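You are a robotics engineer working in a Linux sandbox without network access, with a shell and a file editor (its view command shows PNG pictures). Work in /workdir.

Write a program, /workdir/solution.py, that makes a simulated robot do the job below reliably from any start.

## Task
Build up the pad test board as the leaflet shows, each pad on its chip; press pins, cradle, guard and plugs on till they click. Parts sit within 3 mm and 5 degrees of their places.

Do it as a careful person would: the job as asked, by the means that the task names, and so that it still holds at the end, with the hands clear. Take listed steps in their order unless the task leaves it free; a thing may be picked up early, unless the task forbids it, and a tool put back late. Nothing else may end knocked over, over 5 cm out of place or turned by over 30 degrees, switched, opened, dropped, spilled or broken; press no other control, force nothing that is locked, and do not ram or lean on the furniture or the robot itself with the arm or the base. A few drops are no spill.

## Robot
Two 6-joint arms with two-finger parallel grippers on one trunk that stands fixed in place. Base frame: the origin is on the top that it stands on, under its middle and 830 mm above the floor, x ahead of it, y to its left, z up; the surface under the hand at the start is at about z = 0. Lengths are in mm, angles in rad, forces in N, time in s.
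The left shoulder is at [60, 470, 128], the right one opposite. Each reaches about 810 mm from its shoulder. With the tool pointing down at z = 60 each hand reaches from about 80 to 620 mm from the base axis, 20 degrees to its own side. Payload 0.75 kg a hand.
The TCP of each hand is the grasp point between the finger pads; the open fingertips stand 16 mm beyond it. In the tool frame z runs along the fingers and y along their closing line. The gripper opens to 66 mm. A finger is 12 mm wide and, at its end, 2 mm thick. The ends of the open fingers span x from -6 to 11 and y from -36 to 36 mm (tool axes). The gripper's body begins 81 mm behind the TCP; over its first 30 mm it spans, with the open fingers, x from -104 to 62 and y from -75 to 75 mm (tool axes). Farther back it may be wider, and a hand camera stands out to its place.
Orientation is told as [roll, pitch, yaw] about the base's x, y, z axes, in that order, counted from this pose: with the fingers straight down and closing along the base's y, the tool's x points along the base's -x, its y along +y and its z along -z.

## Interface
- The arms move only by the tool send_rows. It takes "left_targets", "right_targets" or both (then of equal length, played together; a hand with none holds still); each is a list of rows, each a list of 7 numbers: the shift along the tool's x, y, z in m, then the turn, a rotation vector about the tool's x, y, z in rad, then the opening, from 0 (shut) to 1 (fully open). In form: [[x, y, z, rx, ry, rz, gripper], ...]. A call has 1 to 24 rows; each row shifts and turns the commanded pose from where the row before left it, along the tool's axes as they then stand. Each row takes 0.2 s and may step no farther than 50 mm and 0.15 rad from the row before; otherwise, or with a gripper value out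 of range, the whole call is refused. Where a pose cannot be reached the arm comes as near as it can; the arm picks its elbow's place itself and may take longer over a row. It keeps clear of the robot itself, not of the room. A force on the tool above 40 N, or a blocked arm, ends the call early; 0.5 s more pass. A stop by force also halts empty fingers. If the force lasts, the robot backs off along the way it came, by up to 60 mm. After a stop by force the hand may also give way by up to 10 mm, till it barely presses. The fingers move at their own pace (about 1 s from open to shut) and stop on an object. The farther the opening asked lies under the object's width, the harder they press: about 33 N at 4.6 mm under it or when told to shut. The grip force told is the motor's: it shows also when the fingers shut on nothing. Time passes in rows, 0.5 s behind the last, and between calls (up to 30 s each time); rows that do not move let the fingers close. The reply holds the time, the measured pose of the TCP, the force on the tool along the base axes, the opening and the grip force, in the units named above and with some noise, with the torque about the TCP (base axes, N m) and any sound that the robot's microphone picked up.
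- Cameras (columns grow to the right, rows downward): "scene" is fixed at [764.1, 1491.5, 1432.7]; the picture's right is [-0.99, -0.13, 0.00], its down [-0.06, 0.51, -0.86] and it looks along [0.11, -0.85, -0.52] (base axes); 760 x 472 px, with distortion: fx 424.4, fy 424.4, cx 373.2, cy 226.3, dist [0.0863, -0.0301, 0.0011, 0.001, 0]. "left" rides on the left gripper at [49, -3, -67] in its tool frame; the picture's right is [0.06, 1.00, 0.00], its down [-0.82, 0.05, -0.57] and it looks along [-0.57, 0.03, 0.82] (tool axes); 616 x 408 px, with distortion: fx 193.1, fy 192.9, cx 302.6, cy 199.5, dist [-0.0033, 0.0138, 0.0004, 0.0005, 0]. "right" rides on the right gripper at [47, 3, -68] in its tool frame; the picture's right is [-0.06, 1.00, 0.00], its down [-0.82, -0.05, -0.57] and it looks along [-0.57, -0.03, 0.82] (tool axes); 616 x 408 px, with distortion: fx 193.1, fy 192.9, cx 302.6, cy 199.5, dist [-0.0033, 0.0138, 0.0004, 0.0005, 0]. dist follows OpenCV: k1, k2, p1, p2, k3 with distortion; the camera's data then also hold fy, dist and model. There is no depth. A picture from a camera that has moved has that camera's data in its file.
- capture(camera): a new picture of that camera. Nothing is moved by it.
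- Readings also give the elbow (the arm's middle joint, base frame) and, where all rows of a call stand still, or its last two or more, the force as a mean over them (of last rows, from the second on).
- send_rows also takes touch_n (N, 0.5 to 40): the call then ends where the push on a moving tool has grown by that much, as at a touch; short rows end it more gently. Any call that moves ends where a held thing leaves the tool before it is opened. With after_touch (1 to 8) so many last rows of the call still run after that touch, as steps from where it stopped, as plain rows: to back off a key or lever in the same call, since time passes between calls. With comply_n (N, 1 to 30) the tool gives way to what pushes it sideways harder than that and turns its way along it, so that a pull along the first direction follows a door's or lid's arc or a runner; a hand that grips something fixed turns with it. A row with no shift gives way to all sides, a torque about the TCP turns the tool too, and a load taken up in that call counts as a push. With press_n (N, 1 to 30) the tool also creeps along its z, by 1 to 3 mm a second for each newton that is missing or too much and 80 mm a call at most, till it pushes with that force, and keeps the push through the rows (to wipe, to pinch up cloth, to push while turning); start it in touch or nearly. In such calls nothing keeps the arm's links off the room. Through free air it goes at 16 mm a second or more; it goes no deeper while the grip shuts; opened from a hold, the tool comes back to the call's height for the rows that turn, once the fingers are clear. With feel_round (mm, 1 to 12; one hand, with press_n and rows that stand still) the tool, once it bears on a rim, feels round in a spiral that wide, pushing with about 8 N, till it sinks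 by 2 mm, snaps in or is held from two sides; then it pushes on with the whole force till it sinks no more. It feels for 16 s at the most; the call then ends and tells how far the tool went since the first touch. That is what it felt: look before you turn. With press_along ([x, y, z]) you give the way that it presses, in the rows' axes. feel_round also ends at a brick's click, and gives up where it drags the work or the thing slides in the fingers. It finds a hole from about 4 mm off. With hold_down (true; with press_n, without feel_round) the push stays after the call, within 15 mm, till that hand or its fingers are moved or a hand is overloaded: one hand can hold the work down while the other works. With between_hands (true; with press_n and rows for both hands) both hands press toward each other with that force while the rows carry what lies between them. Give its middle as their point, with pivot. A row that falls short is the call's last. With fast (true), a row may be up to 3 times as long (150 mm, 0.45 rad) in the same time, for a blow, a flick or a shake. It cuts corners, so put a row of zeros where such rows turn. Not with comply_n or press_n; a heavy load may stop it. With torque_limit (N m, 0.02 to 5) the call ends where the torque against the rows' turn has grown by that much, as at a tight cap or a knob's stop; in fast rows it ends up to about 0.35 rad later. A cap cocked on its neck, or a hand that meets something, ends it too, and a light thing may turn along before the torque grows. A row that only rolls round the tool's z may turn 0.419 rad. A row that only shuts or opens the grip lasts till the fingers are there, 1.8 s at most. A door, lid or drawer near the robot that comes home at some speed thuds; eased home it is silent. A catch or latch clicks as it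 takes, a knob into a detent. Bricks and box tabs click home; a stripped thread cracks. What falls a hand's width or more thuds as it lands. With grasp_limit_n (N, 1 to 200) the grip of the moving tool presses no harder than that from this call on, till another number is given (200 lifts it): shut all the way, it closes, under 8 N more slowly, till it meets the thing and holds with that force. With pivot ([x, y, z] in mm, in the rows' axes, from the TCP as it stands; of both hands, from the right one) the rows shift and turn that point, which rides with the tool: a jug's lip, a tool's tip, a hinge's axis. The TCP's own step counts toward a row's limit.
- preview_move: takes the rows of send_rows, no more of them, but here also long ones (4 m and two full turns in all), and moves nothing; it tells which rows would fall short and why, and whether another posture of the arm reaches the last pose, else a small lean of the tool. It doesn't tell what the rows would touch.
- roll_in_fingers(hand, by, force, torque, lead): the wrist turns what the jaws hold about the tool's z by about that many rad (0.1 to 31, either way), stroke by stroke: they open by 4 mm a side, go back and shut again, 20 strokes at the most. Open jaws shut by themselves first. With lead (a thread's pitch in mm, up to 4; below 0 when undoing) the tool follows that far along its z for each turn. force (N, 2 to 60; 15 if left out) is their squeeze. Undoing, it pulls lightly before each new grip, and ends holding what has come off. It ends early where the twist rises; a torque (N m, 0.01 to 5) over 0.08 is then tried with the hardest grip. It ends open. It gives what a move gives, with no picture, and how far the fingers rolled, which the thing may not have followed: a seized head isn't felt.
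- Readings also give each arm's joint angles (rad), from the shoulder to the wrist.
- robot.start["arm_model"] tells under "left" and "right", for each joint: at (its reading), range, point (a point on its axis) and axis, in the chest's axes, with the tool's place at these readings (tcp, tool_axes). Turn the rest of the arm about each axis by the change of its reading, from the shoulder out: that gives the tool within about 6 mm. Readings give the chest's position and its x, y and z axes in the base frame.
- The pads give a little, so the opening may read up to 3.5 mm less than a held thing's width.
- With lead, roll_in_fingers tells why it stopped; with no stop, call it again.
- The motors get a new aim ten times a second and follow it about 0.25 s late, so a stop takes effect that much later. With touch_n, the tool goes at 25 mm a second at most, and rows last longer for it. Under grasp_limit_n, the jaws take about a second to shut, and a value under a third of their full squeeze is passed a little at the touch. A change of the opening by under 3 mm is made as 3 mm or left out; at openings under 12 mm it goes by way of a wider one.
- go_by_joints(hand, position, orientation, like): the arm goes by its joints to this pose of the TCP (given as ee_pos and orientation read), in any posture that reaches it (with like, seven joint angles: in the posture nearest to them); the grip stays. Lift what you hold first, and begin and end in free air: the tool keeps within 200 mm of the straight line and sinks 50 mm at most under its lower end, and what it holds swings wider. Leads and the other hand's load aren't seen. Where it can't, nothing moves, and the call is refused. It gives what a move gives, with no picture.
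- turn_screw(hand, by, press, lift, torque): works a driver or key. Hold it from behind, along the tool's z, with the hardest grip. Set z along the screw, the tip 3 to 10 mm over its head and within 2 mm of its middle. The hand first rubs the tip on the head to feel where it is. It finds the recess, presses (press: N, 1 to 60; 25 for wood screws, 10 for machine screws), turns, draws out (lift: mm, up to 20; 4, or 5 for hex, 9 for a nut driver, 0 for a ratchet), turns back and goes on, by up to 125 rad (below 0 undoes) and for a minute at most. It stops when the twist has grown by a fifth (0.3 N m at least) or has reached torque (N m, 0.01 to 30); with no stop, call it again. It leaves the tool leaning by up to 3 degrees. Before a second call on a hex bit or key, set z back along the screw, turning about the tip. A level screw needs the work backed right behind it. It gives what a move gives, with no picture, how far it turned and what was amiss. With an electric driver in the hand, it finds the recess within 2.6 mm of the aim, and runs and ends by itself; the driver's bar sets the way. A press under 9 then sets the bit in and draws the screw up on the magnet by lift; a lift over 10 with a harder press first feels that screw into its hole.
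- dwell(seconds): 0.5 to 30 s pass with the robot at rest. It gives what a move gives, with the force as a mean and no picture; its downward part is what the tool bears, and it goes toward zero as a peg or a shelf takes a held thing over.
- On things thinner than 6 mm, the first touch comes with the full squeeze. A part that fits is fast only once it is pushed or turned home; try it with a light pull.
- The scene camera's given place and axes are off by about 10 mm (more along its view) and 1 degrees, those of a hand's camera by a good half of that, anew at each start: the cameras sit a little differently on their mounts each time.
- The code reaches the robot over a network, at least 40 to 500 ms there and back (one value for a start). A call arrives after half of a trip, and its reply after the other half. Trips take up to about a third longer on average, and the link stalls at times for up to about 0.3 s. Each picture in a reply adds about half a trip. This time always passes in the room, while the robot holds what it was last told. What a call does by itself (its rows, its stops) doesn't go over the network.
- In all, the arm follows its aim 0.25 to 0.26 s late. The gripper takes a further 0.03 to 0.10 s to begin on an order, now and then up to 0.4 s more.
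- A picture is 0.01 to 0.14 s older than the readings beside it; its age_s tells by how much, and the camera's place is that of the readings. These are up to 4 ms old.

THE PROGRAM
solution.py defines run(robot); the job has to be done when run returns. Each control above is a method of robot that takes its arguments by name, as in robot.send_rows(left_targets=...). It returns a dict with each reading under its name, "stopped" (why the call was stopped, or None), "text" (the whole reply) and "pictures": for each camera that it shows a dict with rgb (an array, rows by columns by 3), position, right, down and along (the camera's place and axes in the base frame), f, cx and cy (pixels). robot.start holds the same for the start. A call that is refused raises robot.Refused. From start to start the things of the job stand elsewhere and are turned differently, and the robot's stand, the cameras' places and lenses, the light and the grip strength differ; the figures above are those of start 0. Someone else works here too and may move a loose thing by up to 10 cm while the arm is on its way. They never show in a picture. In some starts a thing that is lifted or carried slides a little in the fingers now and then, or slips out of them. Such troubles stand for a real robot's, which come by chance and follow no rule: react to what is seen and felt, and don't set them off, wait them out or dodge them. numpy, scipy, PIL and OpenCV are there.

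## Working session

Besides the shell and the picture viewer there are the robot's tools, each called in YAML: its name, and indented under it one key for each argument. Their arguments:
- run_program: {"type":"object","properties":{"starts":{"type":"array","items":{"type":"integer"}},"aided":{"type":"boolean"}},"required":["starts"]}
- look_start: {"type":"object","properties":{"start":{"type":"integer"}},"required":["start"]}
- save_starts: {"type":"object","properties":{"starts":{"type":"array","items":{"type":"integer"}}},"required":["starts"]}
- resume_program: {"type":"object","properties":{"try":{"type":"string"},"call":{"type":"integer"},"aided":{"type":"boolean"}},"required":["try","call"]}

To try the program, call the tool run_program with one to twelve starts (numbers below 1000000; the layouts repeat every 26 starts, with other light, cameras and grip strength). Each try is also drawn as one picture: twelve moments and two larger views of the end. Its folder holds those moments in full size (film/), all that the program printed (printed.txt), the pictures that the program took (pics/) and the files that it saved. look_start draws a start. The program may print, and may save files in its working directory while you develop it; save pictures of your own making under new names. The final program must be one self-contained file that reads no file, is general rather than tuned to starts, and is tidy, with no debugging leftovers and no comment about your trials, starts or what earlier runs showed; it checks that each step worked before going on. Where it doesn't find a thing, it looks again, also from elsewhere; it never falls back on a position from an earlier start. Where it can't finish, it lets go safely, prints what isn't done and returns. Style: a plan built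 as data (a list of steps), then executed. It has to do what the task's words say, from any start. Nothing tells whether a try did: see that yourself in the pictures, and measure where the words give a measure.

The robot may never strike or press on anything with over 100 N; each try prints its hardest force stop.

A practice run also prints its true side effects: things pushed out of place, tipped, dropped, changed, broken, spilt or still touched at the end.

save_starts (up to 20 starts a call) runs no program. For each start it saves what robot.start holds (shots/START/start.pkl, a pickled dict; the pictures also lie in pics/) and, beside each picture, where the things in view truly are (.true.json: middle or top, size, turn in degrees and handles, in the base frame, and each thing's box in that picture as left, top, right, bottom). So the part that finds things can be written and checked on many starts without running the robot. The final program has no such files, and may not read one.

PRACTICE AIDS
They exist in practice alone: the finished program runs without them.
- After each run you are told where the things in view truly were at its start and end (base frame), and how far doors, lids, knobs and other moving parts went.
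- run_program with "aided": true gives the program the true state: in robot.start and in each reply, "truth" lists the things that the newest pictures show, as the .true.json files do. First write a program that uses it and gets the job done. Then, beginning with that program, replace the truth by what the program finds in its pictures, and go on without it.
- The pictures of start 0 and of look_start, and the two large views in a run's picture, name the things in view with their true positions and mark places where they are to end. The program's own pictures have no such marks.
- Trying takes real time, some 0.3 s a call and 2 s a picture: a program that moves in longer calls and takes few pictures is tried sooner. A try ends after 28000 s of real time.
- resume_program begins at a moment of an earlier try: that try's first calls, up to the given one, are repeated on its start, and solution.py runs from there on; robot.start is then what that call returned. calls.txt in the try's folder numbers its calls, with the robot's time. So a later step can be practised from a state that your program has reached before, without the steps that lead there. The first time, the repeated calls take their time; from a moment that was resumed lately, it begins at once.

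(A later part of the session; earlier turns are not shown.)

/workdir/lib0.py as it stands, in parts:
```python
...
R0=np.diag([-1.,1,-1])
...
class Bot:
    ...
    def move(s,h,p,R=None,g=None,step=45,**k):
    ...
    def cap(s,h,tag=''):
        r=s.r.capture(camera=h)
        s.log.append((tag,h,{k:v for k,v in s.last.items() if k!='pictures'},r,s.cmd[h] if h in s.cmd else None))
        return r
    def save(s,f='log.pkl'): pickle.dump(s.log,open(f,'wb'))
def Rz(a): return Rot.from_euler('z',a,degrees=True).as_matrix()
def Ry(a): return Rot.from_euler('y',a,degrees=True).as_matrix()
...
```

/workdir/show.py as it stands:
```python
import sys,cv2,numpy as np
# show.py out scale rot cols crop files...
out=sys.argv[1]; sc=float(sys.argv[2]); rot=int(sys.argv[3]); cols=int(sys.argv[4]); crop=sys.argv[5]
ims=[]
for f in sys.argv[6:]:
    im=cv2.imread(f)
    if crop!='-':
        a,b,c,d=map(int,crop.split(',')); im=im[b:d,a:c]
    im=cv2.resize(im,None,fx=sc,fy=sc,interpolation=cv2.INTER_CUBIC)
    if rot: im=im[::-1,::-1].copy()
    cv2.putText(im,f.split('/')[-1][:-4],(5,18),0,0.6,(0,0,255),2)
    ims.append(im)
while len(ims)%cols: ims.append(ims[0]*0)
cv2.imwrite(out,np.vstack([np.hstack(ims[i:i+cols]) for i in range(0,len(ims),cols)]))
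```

View /workdir/v/a.png

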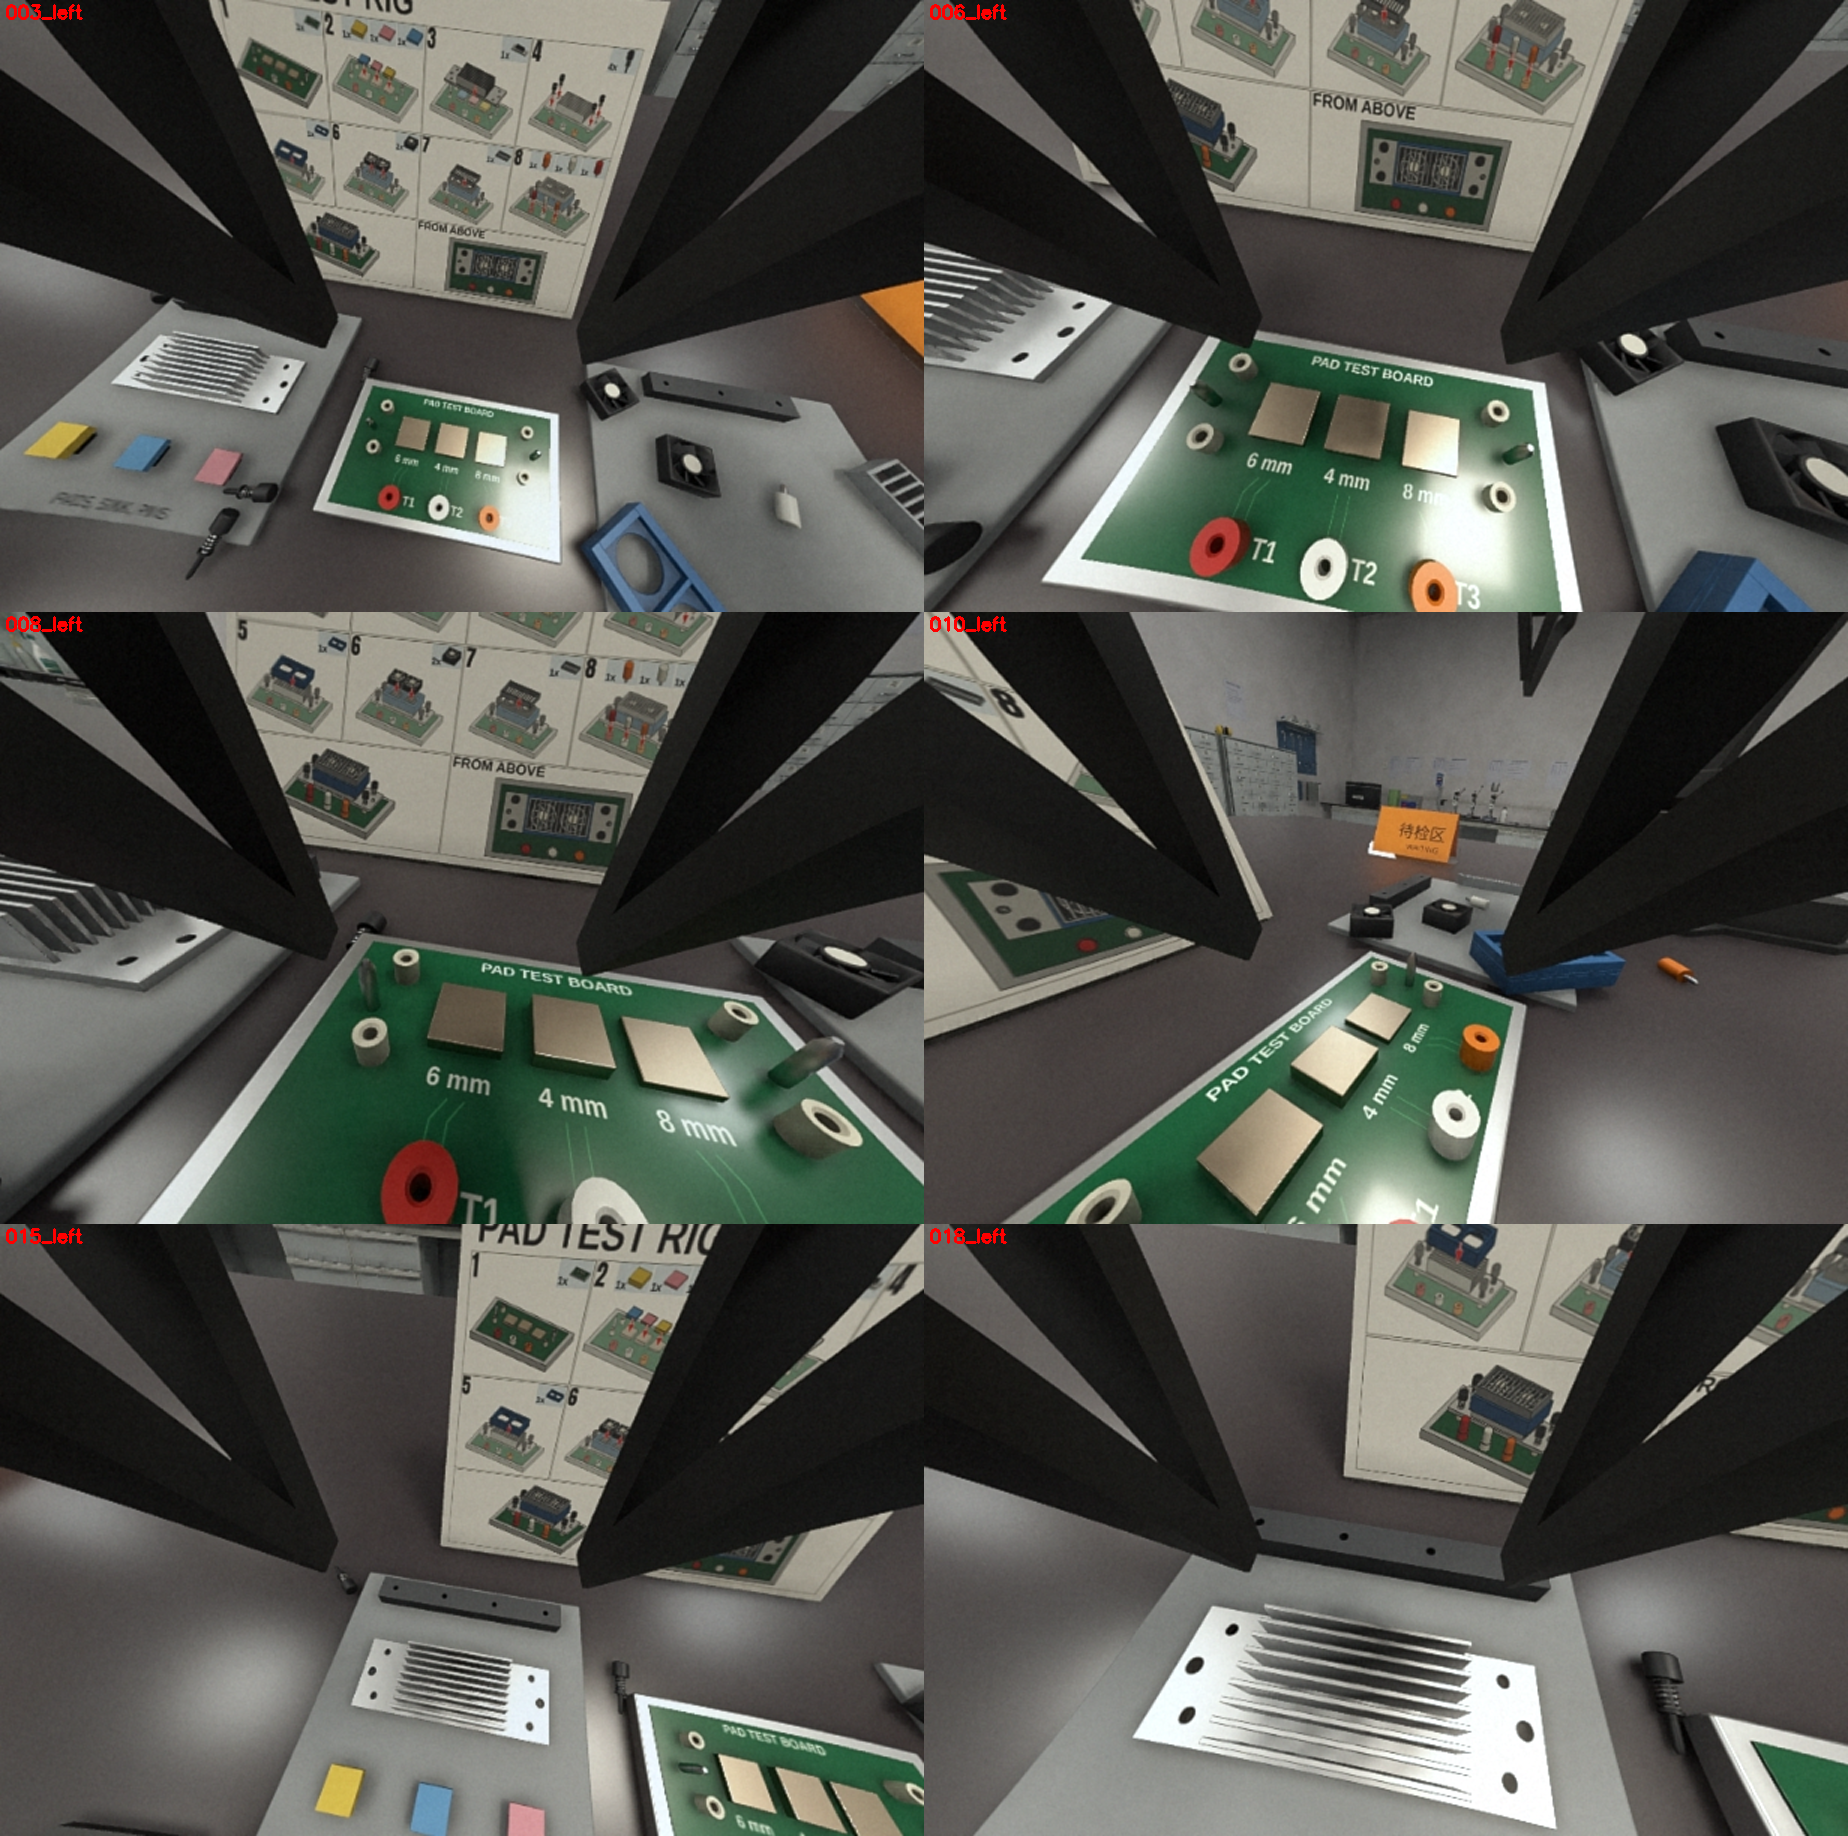

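View /workdir/v/b.png

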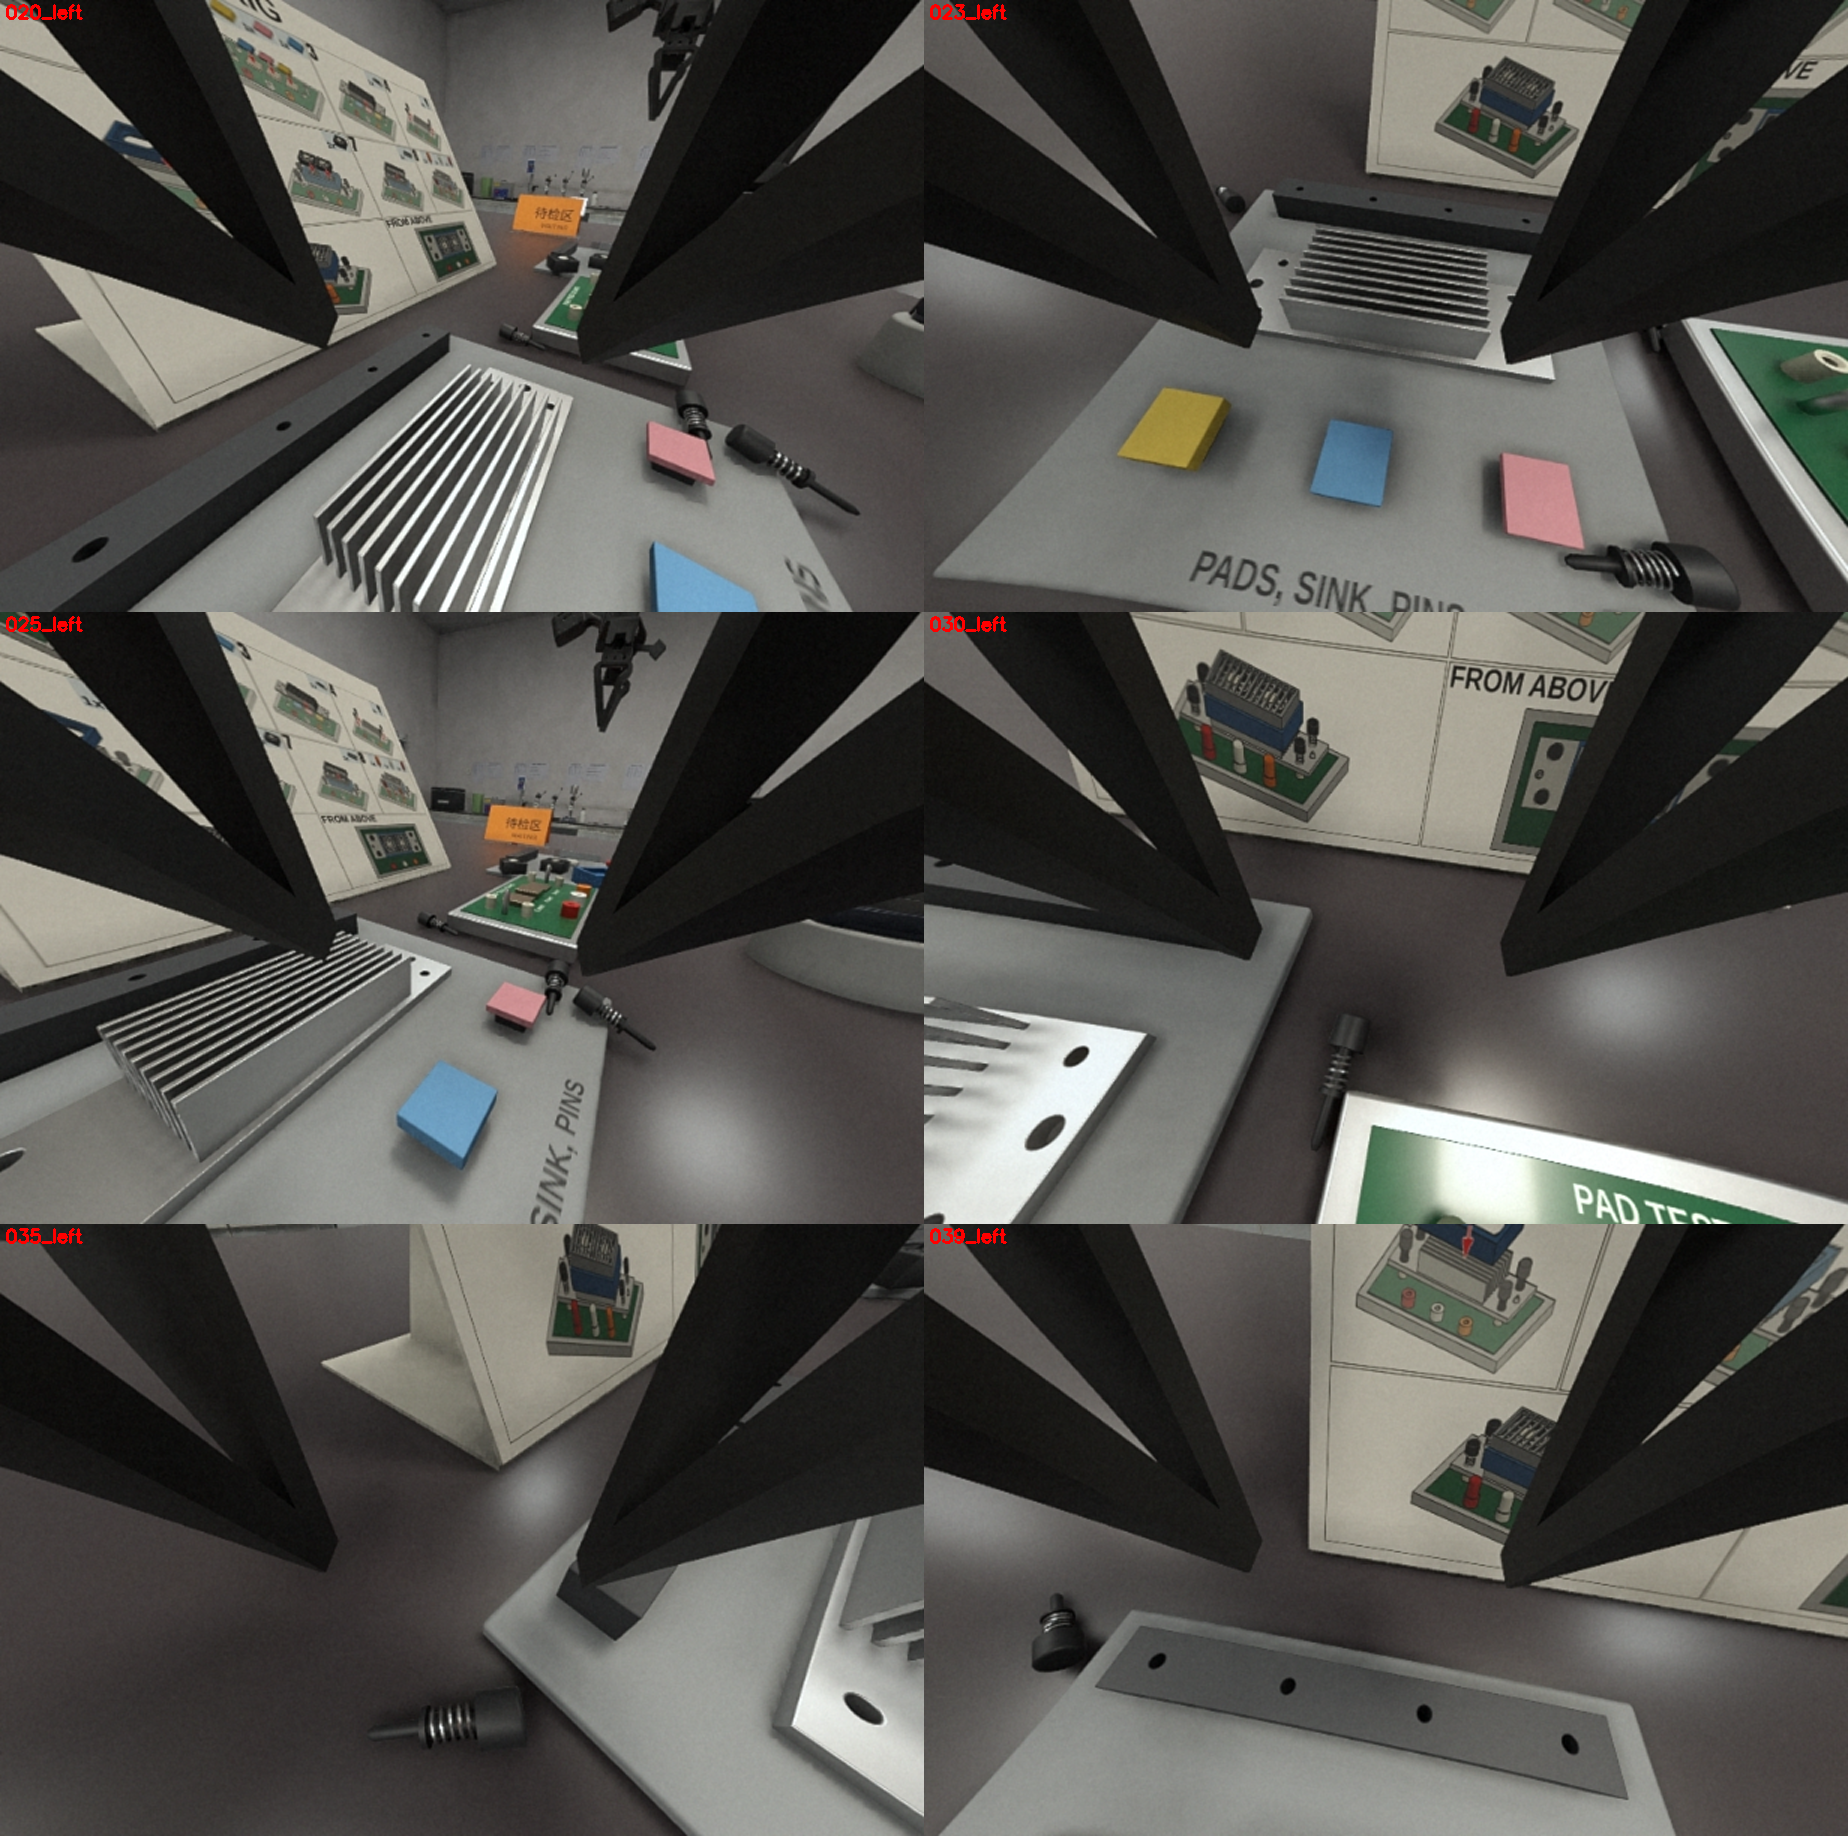

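View /workdir/v/c.png

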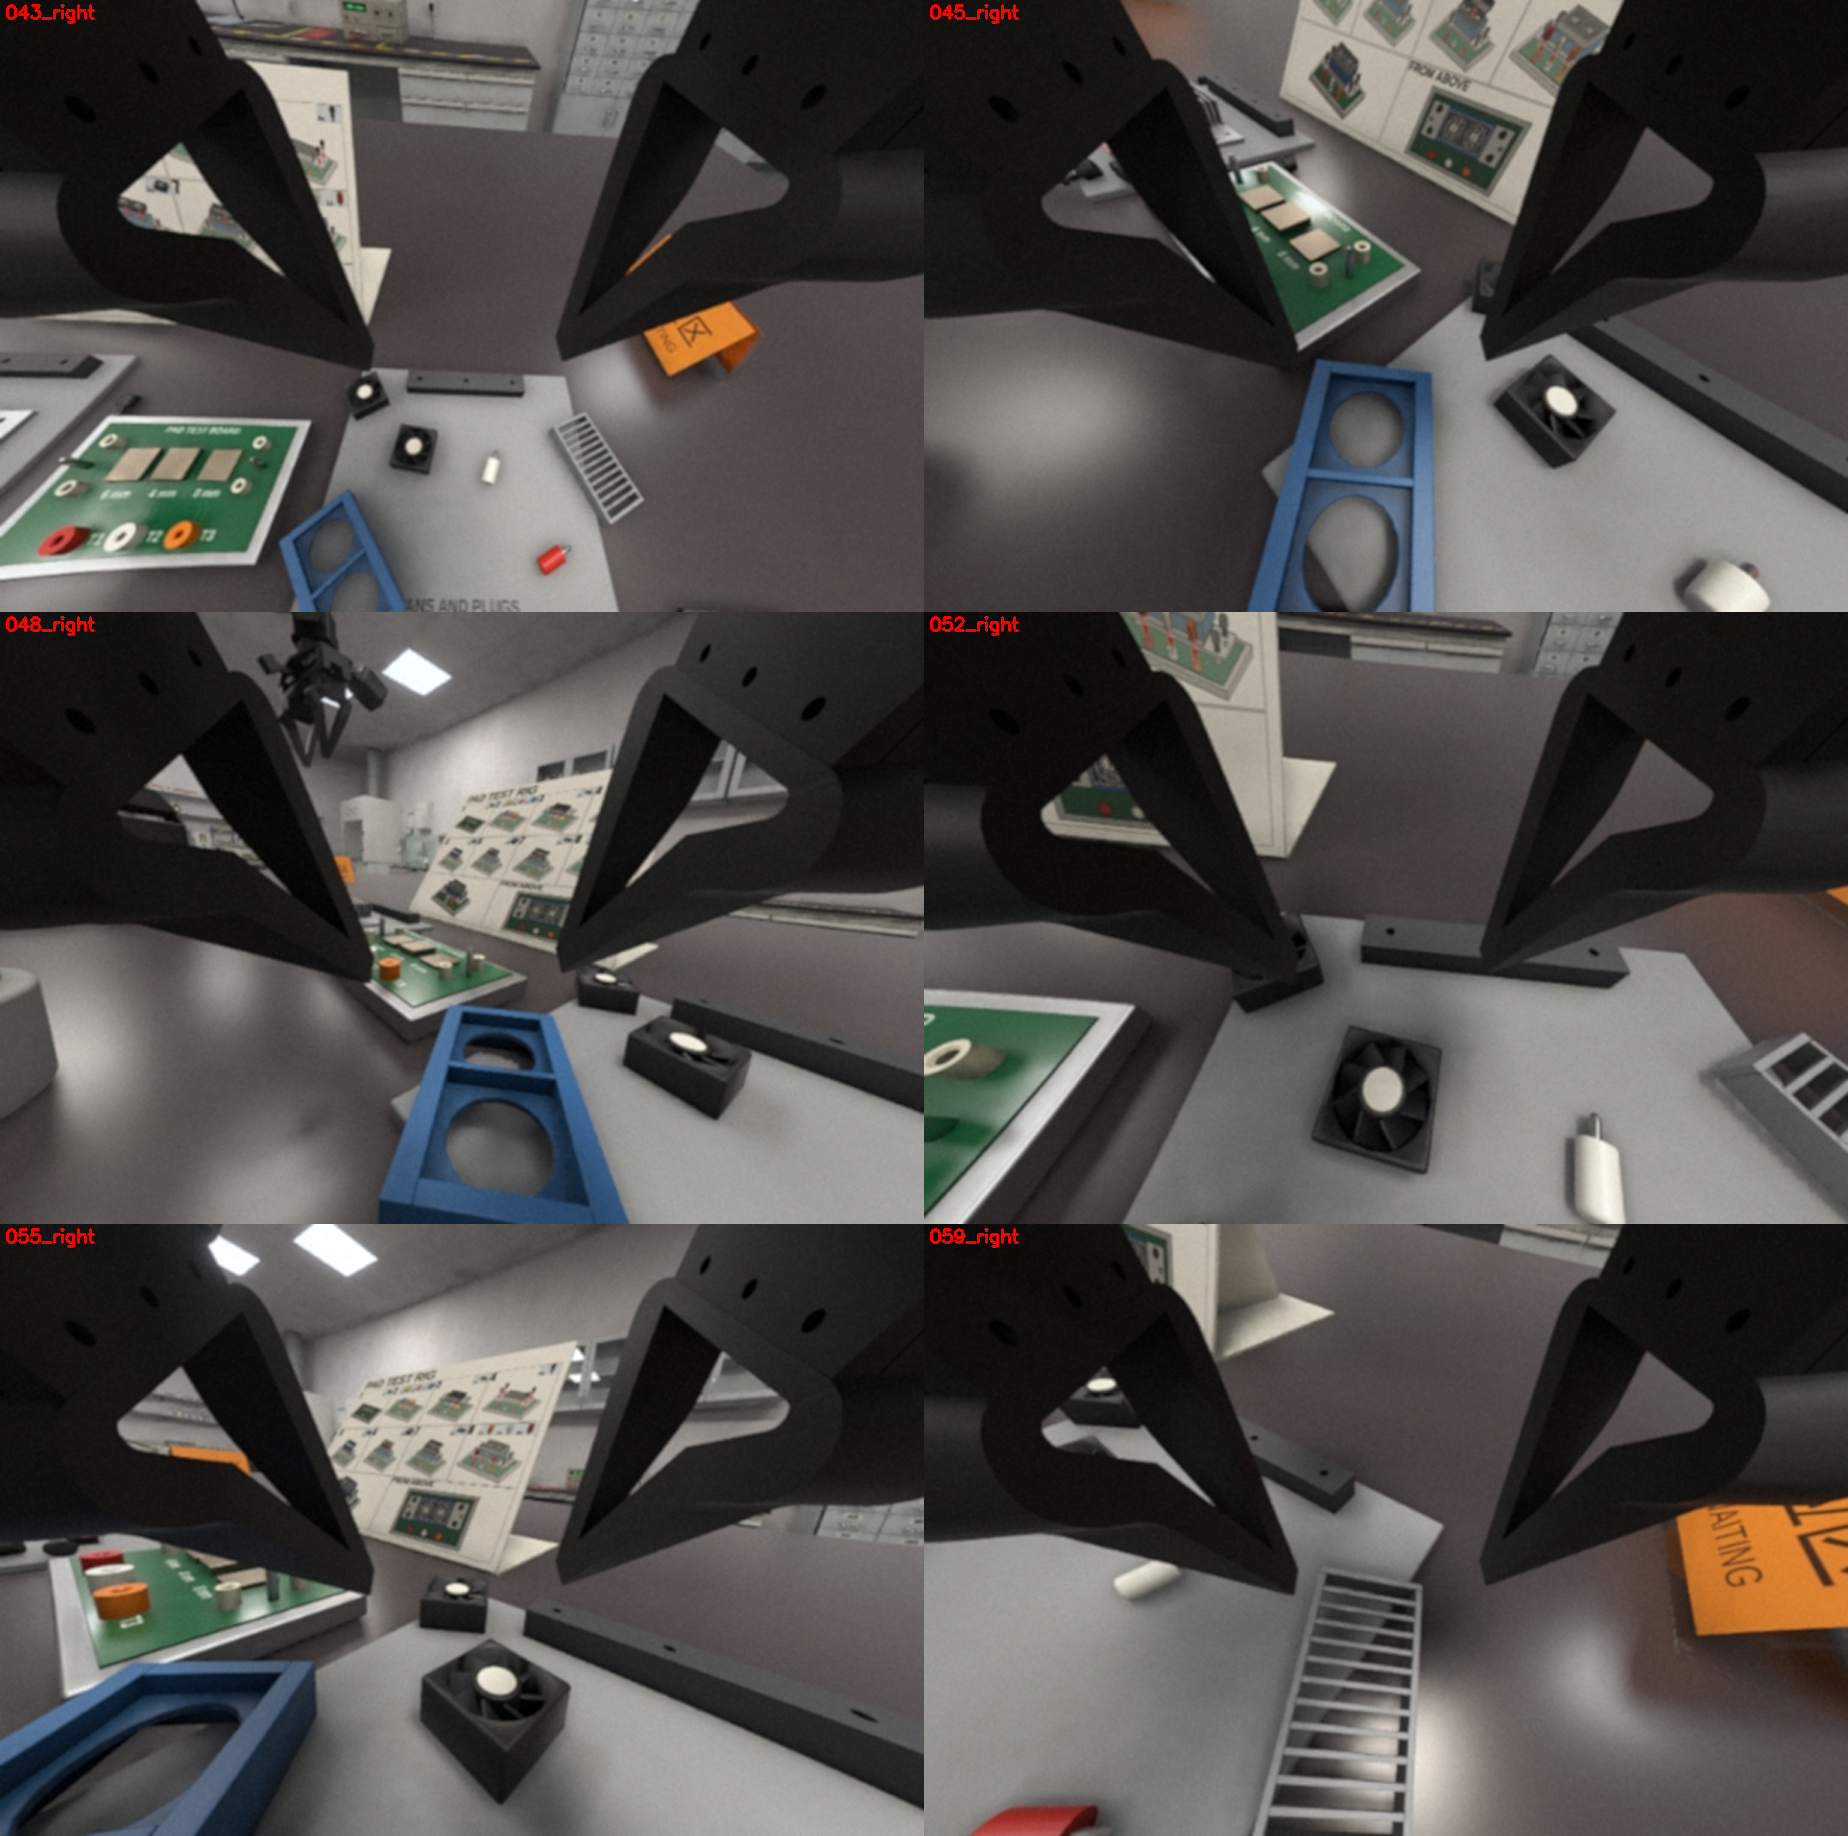

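View /workdir/v/d.png

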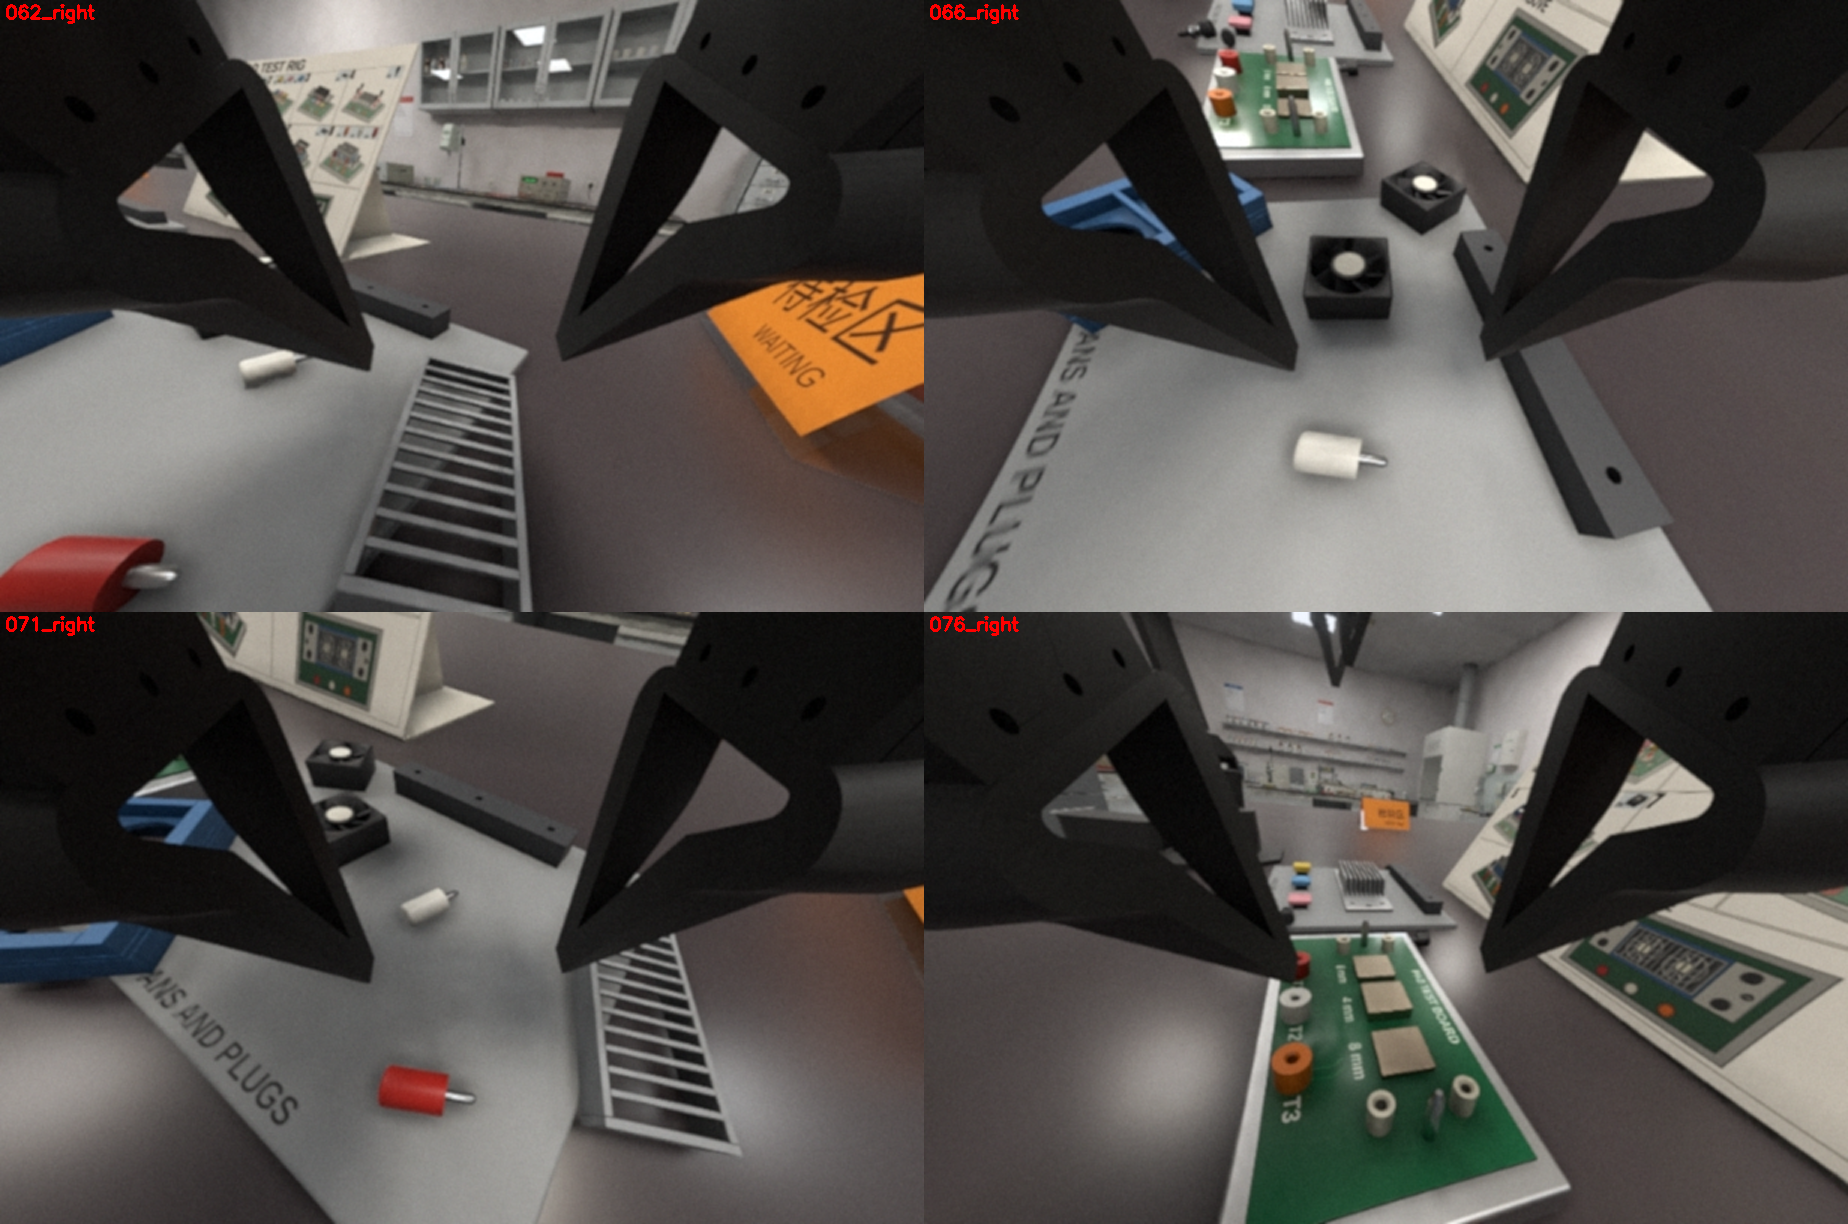

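```bash
cd /workdir; cat > e3.py <<'E'
def run(robot):
    b=Bot(robot)
    for h in('left','right'):
        p=b.cmd[h][0].copy(); p[2]=max(p[2],300); b.move(h,p,g=0)
    b.move('right',[330,-400,350]); 
    for h,sg in(('left',1),('right',-1)):
        for x,y,z,yaw,pit in[(260,150,330,-30,0),(400,150,350,-30,-25),(470,330,350,0,-20),(270,350,340,0,10),(330,400,350,0,0)]:
            r=b.move(h,[x,sg*y,z],Rz(sg*yaw)@Ry(pit)@R0)
            if 'reach' in r['text']: print('REACH',h,x,y)
            if y!=400: b.cap(h,'survey')
    b.log.insert(0,robot.start)
    b.save()
E
cat lib0.py e3.py > solution.py
```

```text
(no output)
```

run_program:
  starts: [0,1]
  aided: true

```text
start 0: the program ran to its end; ended at 19 s after 21 calls; force stops 0; side effects: none; picture: runs/006_start0/film.png
truly, at the start (base frame, mm): pad test board middle [446.0, -15.0, 22.0], turned 18.0 degrees; gap pad middle [619.0, -188.0, 19.0], turned 135.0 degrees; gap pad middle [573.0, -142.0, 18.0], turned 135.0 degrees; gap pad middle [665.0, -233.0, 20.0], turned 135.0 degrees; heat sink middle [564.0, -242.0, 23.0], turned 135.0 degrees; cooling fan middle [269.0, 30.0, 18.0], turned 14.0 degrees; cooling fan middle [45.0, 150.0, 18.0], turned 79.0 degrees; push pin middle [702.0, -262.0, 14.0], turned -96.0 degrees; push pin middle [488.0, -246.0, 14.0], turned -108.0 degrees; push pin middle [427.0, -240.0, 14.0], turned -119.0 degrees; fan cradle middle [276.0, 121.0, 20.0], turned 139.0 degrees; fan guard middle [165.0, 245.0, 16.0], turned 159.0 degrees; sensor plug middle [346.0, 126.0, 14.0], turned -121.0 degrees; test board leaflet middle [199.0, -270.0, 133.0], turned 146.0 degrees; fan board middle [190.0, 122.0, 13.0], turned 139.0 degrees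; heat sink board middle [573.0, -233.0, 13.0], turned 135.0 degrees
truly, at the end (base frame, mm): pad test board middle [446.0, -15.0, 22.0], turned 18.0 degrees; gap pad middle [619.0, -188.0, 19.0], turned 135.0 degrees; gap pad middle [573.0, -142.0, 18.0], turned 135.0 degrees; gap pad middle [665.0, -233.0, 20.0], turned 135.0 degrees; heat sink middle [564.0, -242.0, 23.0], turned 135.0 degrees; cooling fan middle [269.0, 30.0, 18.0], turned 14.0 degrees; cooling fan middle [45.0, 150.0, 18.0], turned 79.0 degrees; push pin middle [563.0, -349.0, 32.0], turned 135.0 degrees; push pin middle [702.0, -262.0, 14.0], turned -96.0 degrees; push pin middle [488.0, -246.0, 14.0], turned -108.0 degrees; push pin middle [427.0, -240.0, 14.0], turned -119.0 degrees; fan cradle middle [276.0, 121.0, 20.0], turned 139.0 degrees; fan guard middle [165.0, 245.0, 16.0], turned 159.0 degrees; sensor plug middle [119.0, 200.0, 14.0], turned 132.0 degrees; sensor plug middle [346.0, 126.0, 14.0], turned -121.0 degrees; sensor plug middle [199.0, 99.0, 14.0], turned 163.0 degrees

start 1: the program ran to its end; ended at 28 s after 21 calls; force stops 0; side effects: none; picture: runs/006_start1/film.png
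truly, at the start (base frame, mm): pad test board middle [474.0, -150.0, 22.0], turned -118.0 degrees; gap pad middle [717.0, -255.0, 19.0], turned 134.0 degrees; gap pad middle [672.0, -209.0, 18.0], turned 134.0 degrees; gap pad middle [763.0, -302.0, 20.0], turned 134.0 degrees; heat sink middle [662.0, -309.0, 23.0], turned 134.0 degrees; cooling fan middle [288.0, 86.0, 18.0], turned -114.0 degrees; cooling fan middle [366.0, -38.0, 18.0], turned 83.0 degrees; push pin middle [803.0, -321.0, 14.0], turned -33.0 degrees; push pin middle [642.0, -458.0, 6.0], turned -127.0 degrees; push pin middle [559.0, -427.0, 6.0], turned -49.0 degrees; push pin middle [619.0, -135.0, 6.0], turned -47.0 degrees; fan cradle middle [389.0, 55.0, 20.0], turned 143.0 degrees; fan guard middle [229.0, 156.0, 16.0], turned -136.0 degrees; sensor plug middle [320.0, -79.0, 14.0], turned -137.0 degrees; sensor plug middle [328.0, 155.0, 14.0], turned 78.0 degrees; sensor plug middle [432.0, 101.0, 9.0], turned 144.0 degrees
truly, at the end (base frame, mm): pad test board middle [474.0, -150.0, 22.0], turned -118.0 degrees; gap pad middle [717.0, -255.0, 19.0], turned 134.0 degrees; gap pad middle [672.0, -209.0, 18.0], turned 134.0 degrees; gap pad middle [763.0, -302.0, 20.0], turned 134.0 degrees; heat sink middle [662.0, -309.0, 23.0], turned 134.0 degrees; cooling fan middle [288.0, 86.0, 18.0], turned -114.0 degrees; cooling fan middle [366.0, -38.0, 18.0], turned 83.0 degrees; push pin middle [619.0, -135.0, 6.0], turned -47.0 degrees; fan cradle middle [389.0, 55.0, 20.0], turned 143.0 degrees; fan guard middle [229.0, 156.0, 16.0], turned -136.0 degrees; sensor plug middle [320.0, -79.0, 14.0], turned -137.0 degrees; sensor plug middle [328.0, 155.0, 14.0], turned 78.0 degrees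; sensor plug middle [432.0, 101.0, 9.0], turned 144.0 degrees; test board leaflet middle [214.0, -274.0, 133.0], turned 144.0 degrees
```

```bash
cd /workdir; P=runs/006_start1/pics; F=($(ls $P/*.png | grep -v 000_)); python3 show.py v/a.png 1 1 2 - ${F[@]}; cat runs/006_start1/printed.txt
```

```text
(no output)
```

View /workdir/v/a.png

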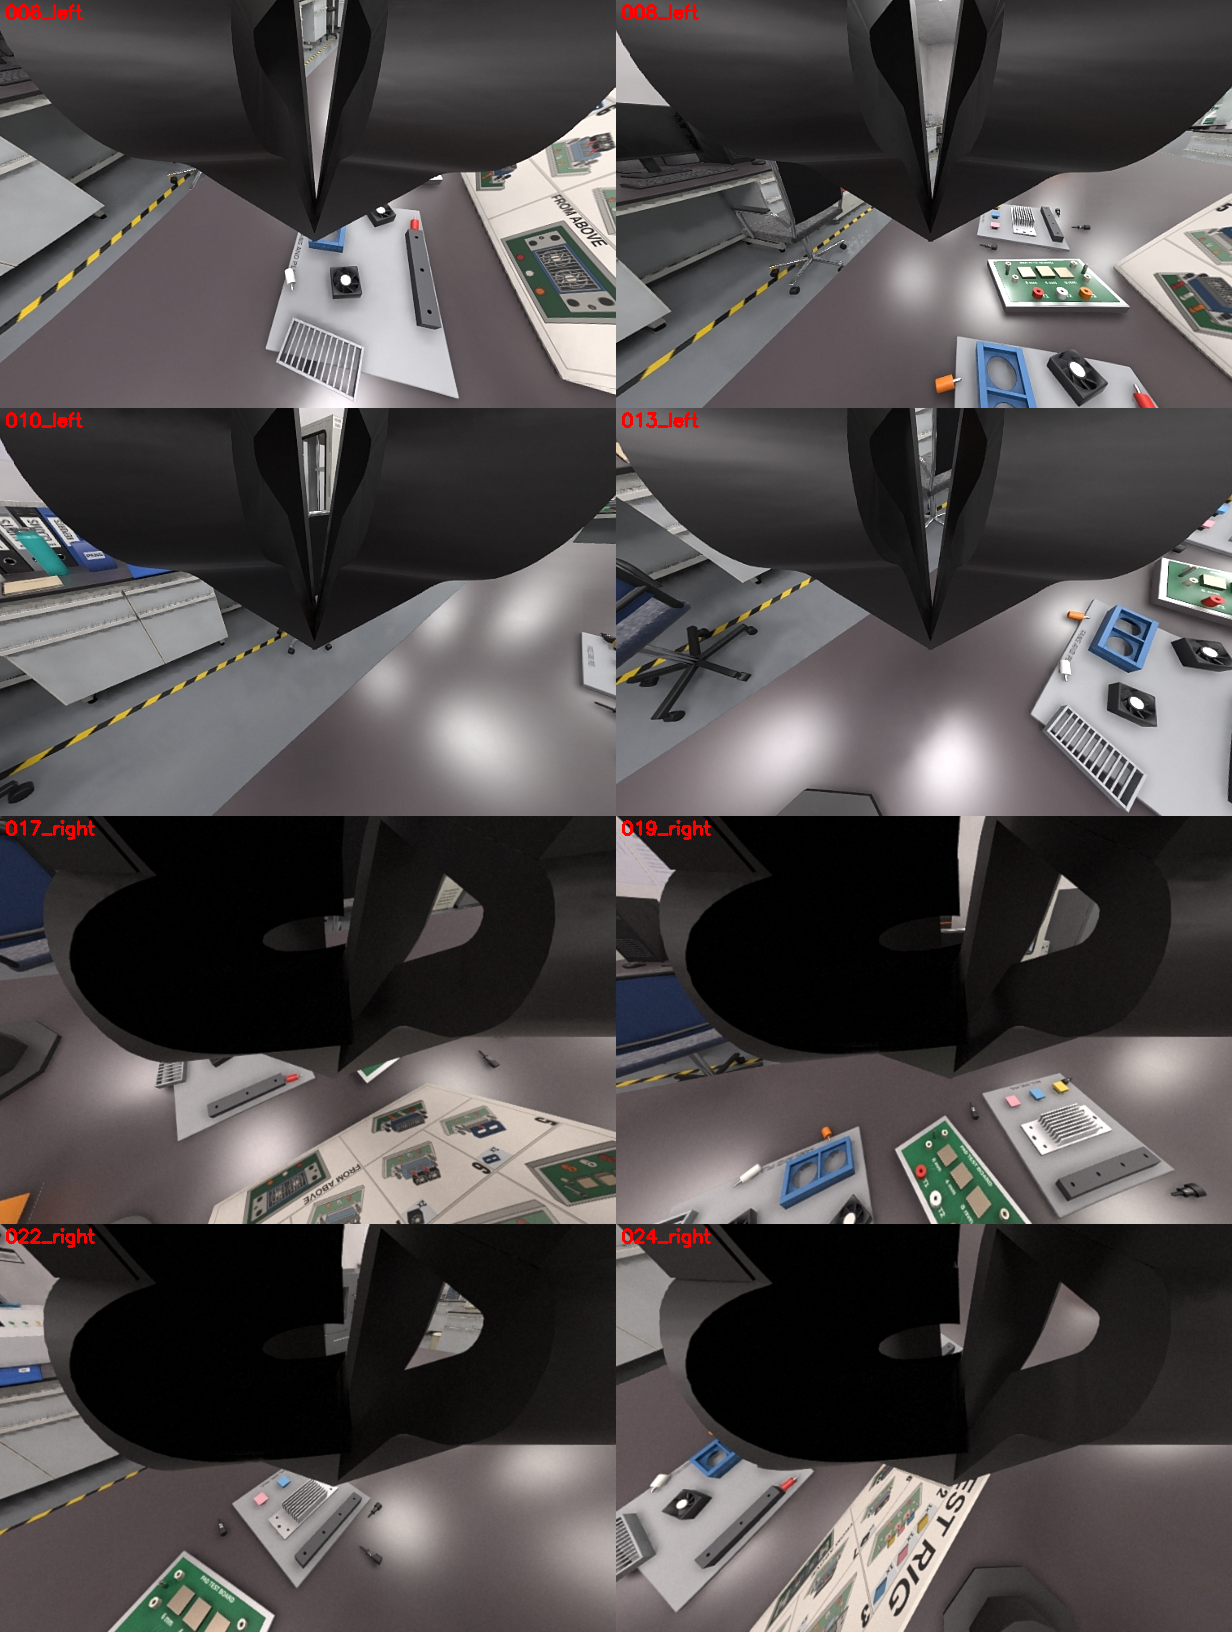

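```bash
cd /workdir; cat > e3.py <<'E'
def run(robot):
    b=Bot(robot)
    for h in('left','right'):
        p=b.cmd[h][0].copy(); p[2]=max(p[2],300); b.move(h,p)
    b.move('right',[330,-400,350]); 
    for h,sg in(('left',1),('right',-1)):
        for x,y,z,yaw,pit in[(170,170,330,-20,10),(300,130,330,-20,0),(420,170,350,-30,-20),(520,380,350,0,-25),(300,380,340,0,0)]:
            r=b.move(h,[x,sg*y,z],Rz(sg*yaw)@Ry(pit)@R0)
            if 'reach' in r['text']: print('REACH',h,x,y)
            b.cap(h,'survey')
    b.log.insert(0,robot.start)
    b.save()
E
cat lib0.py e3.py > solution.py
```

```text
(no output)
```

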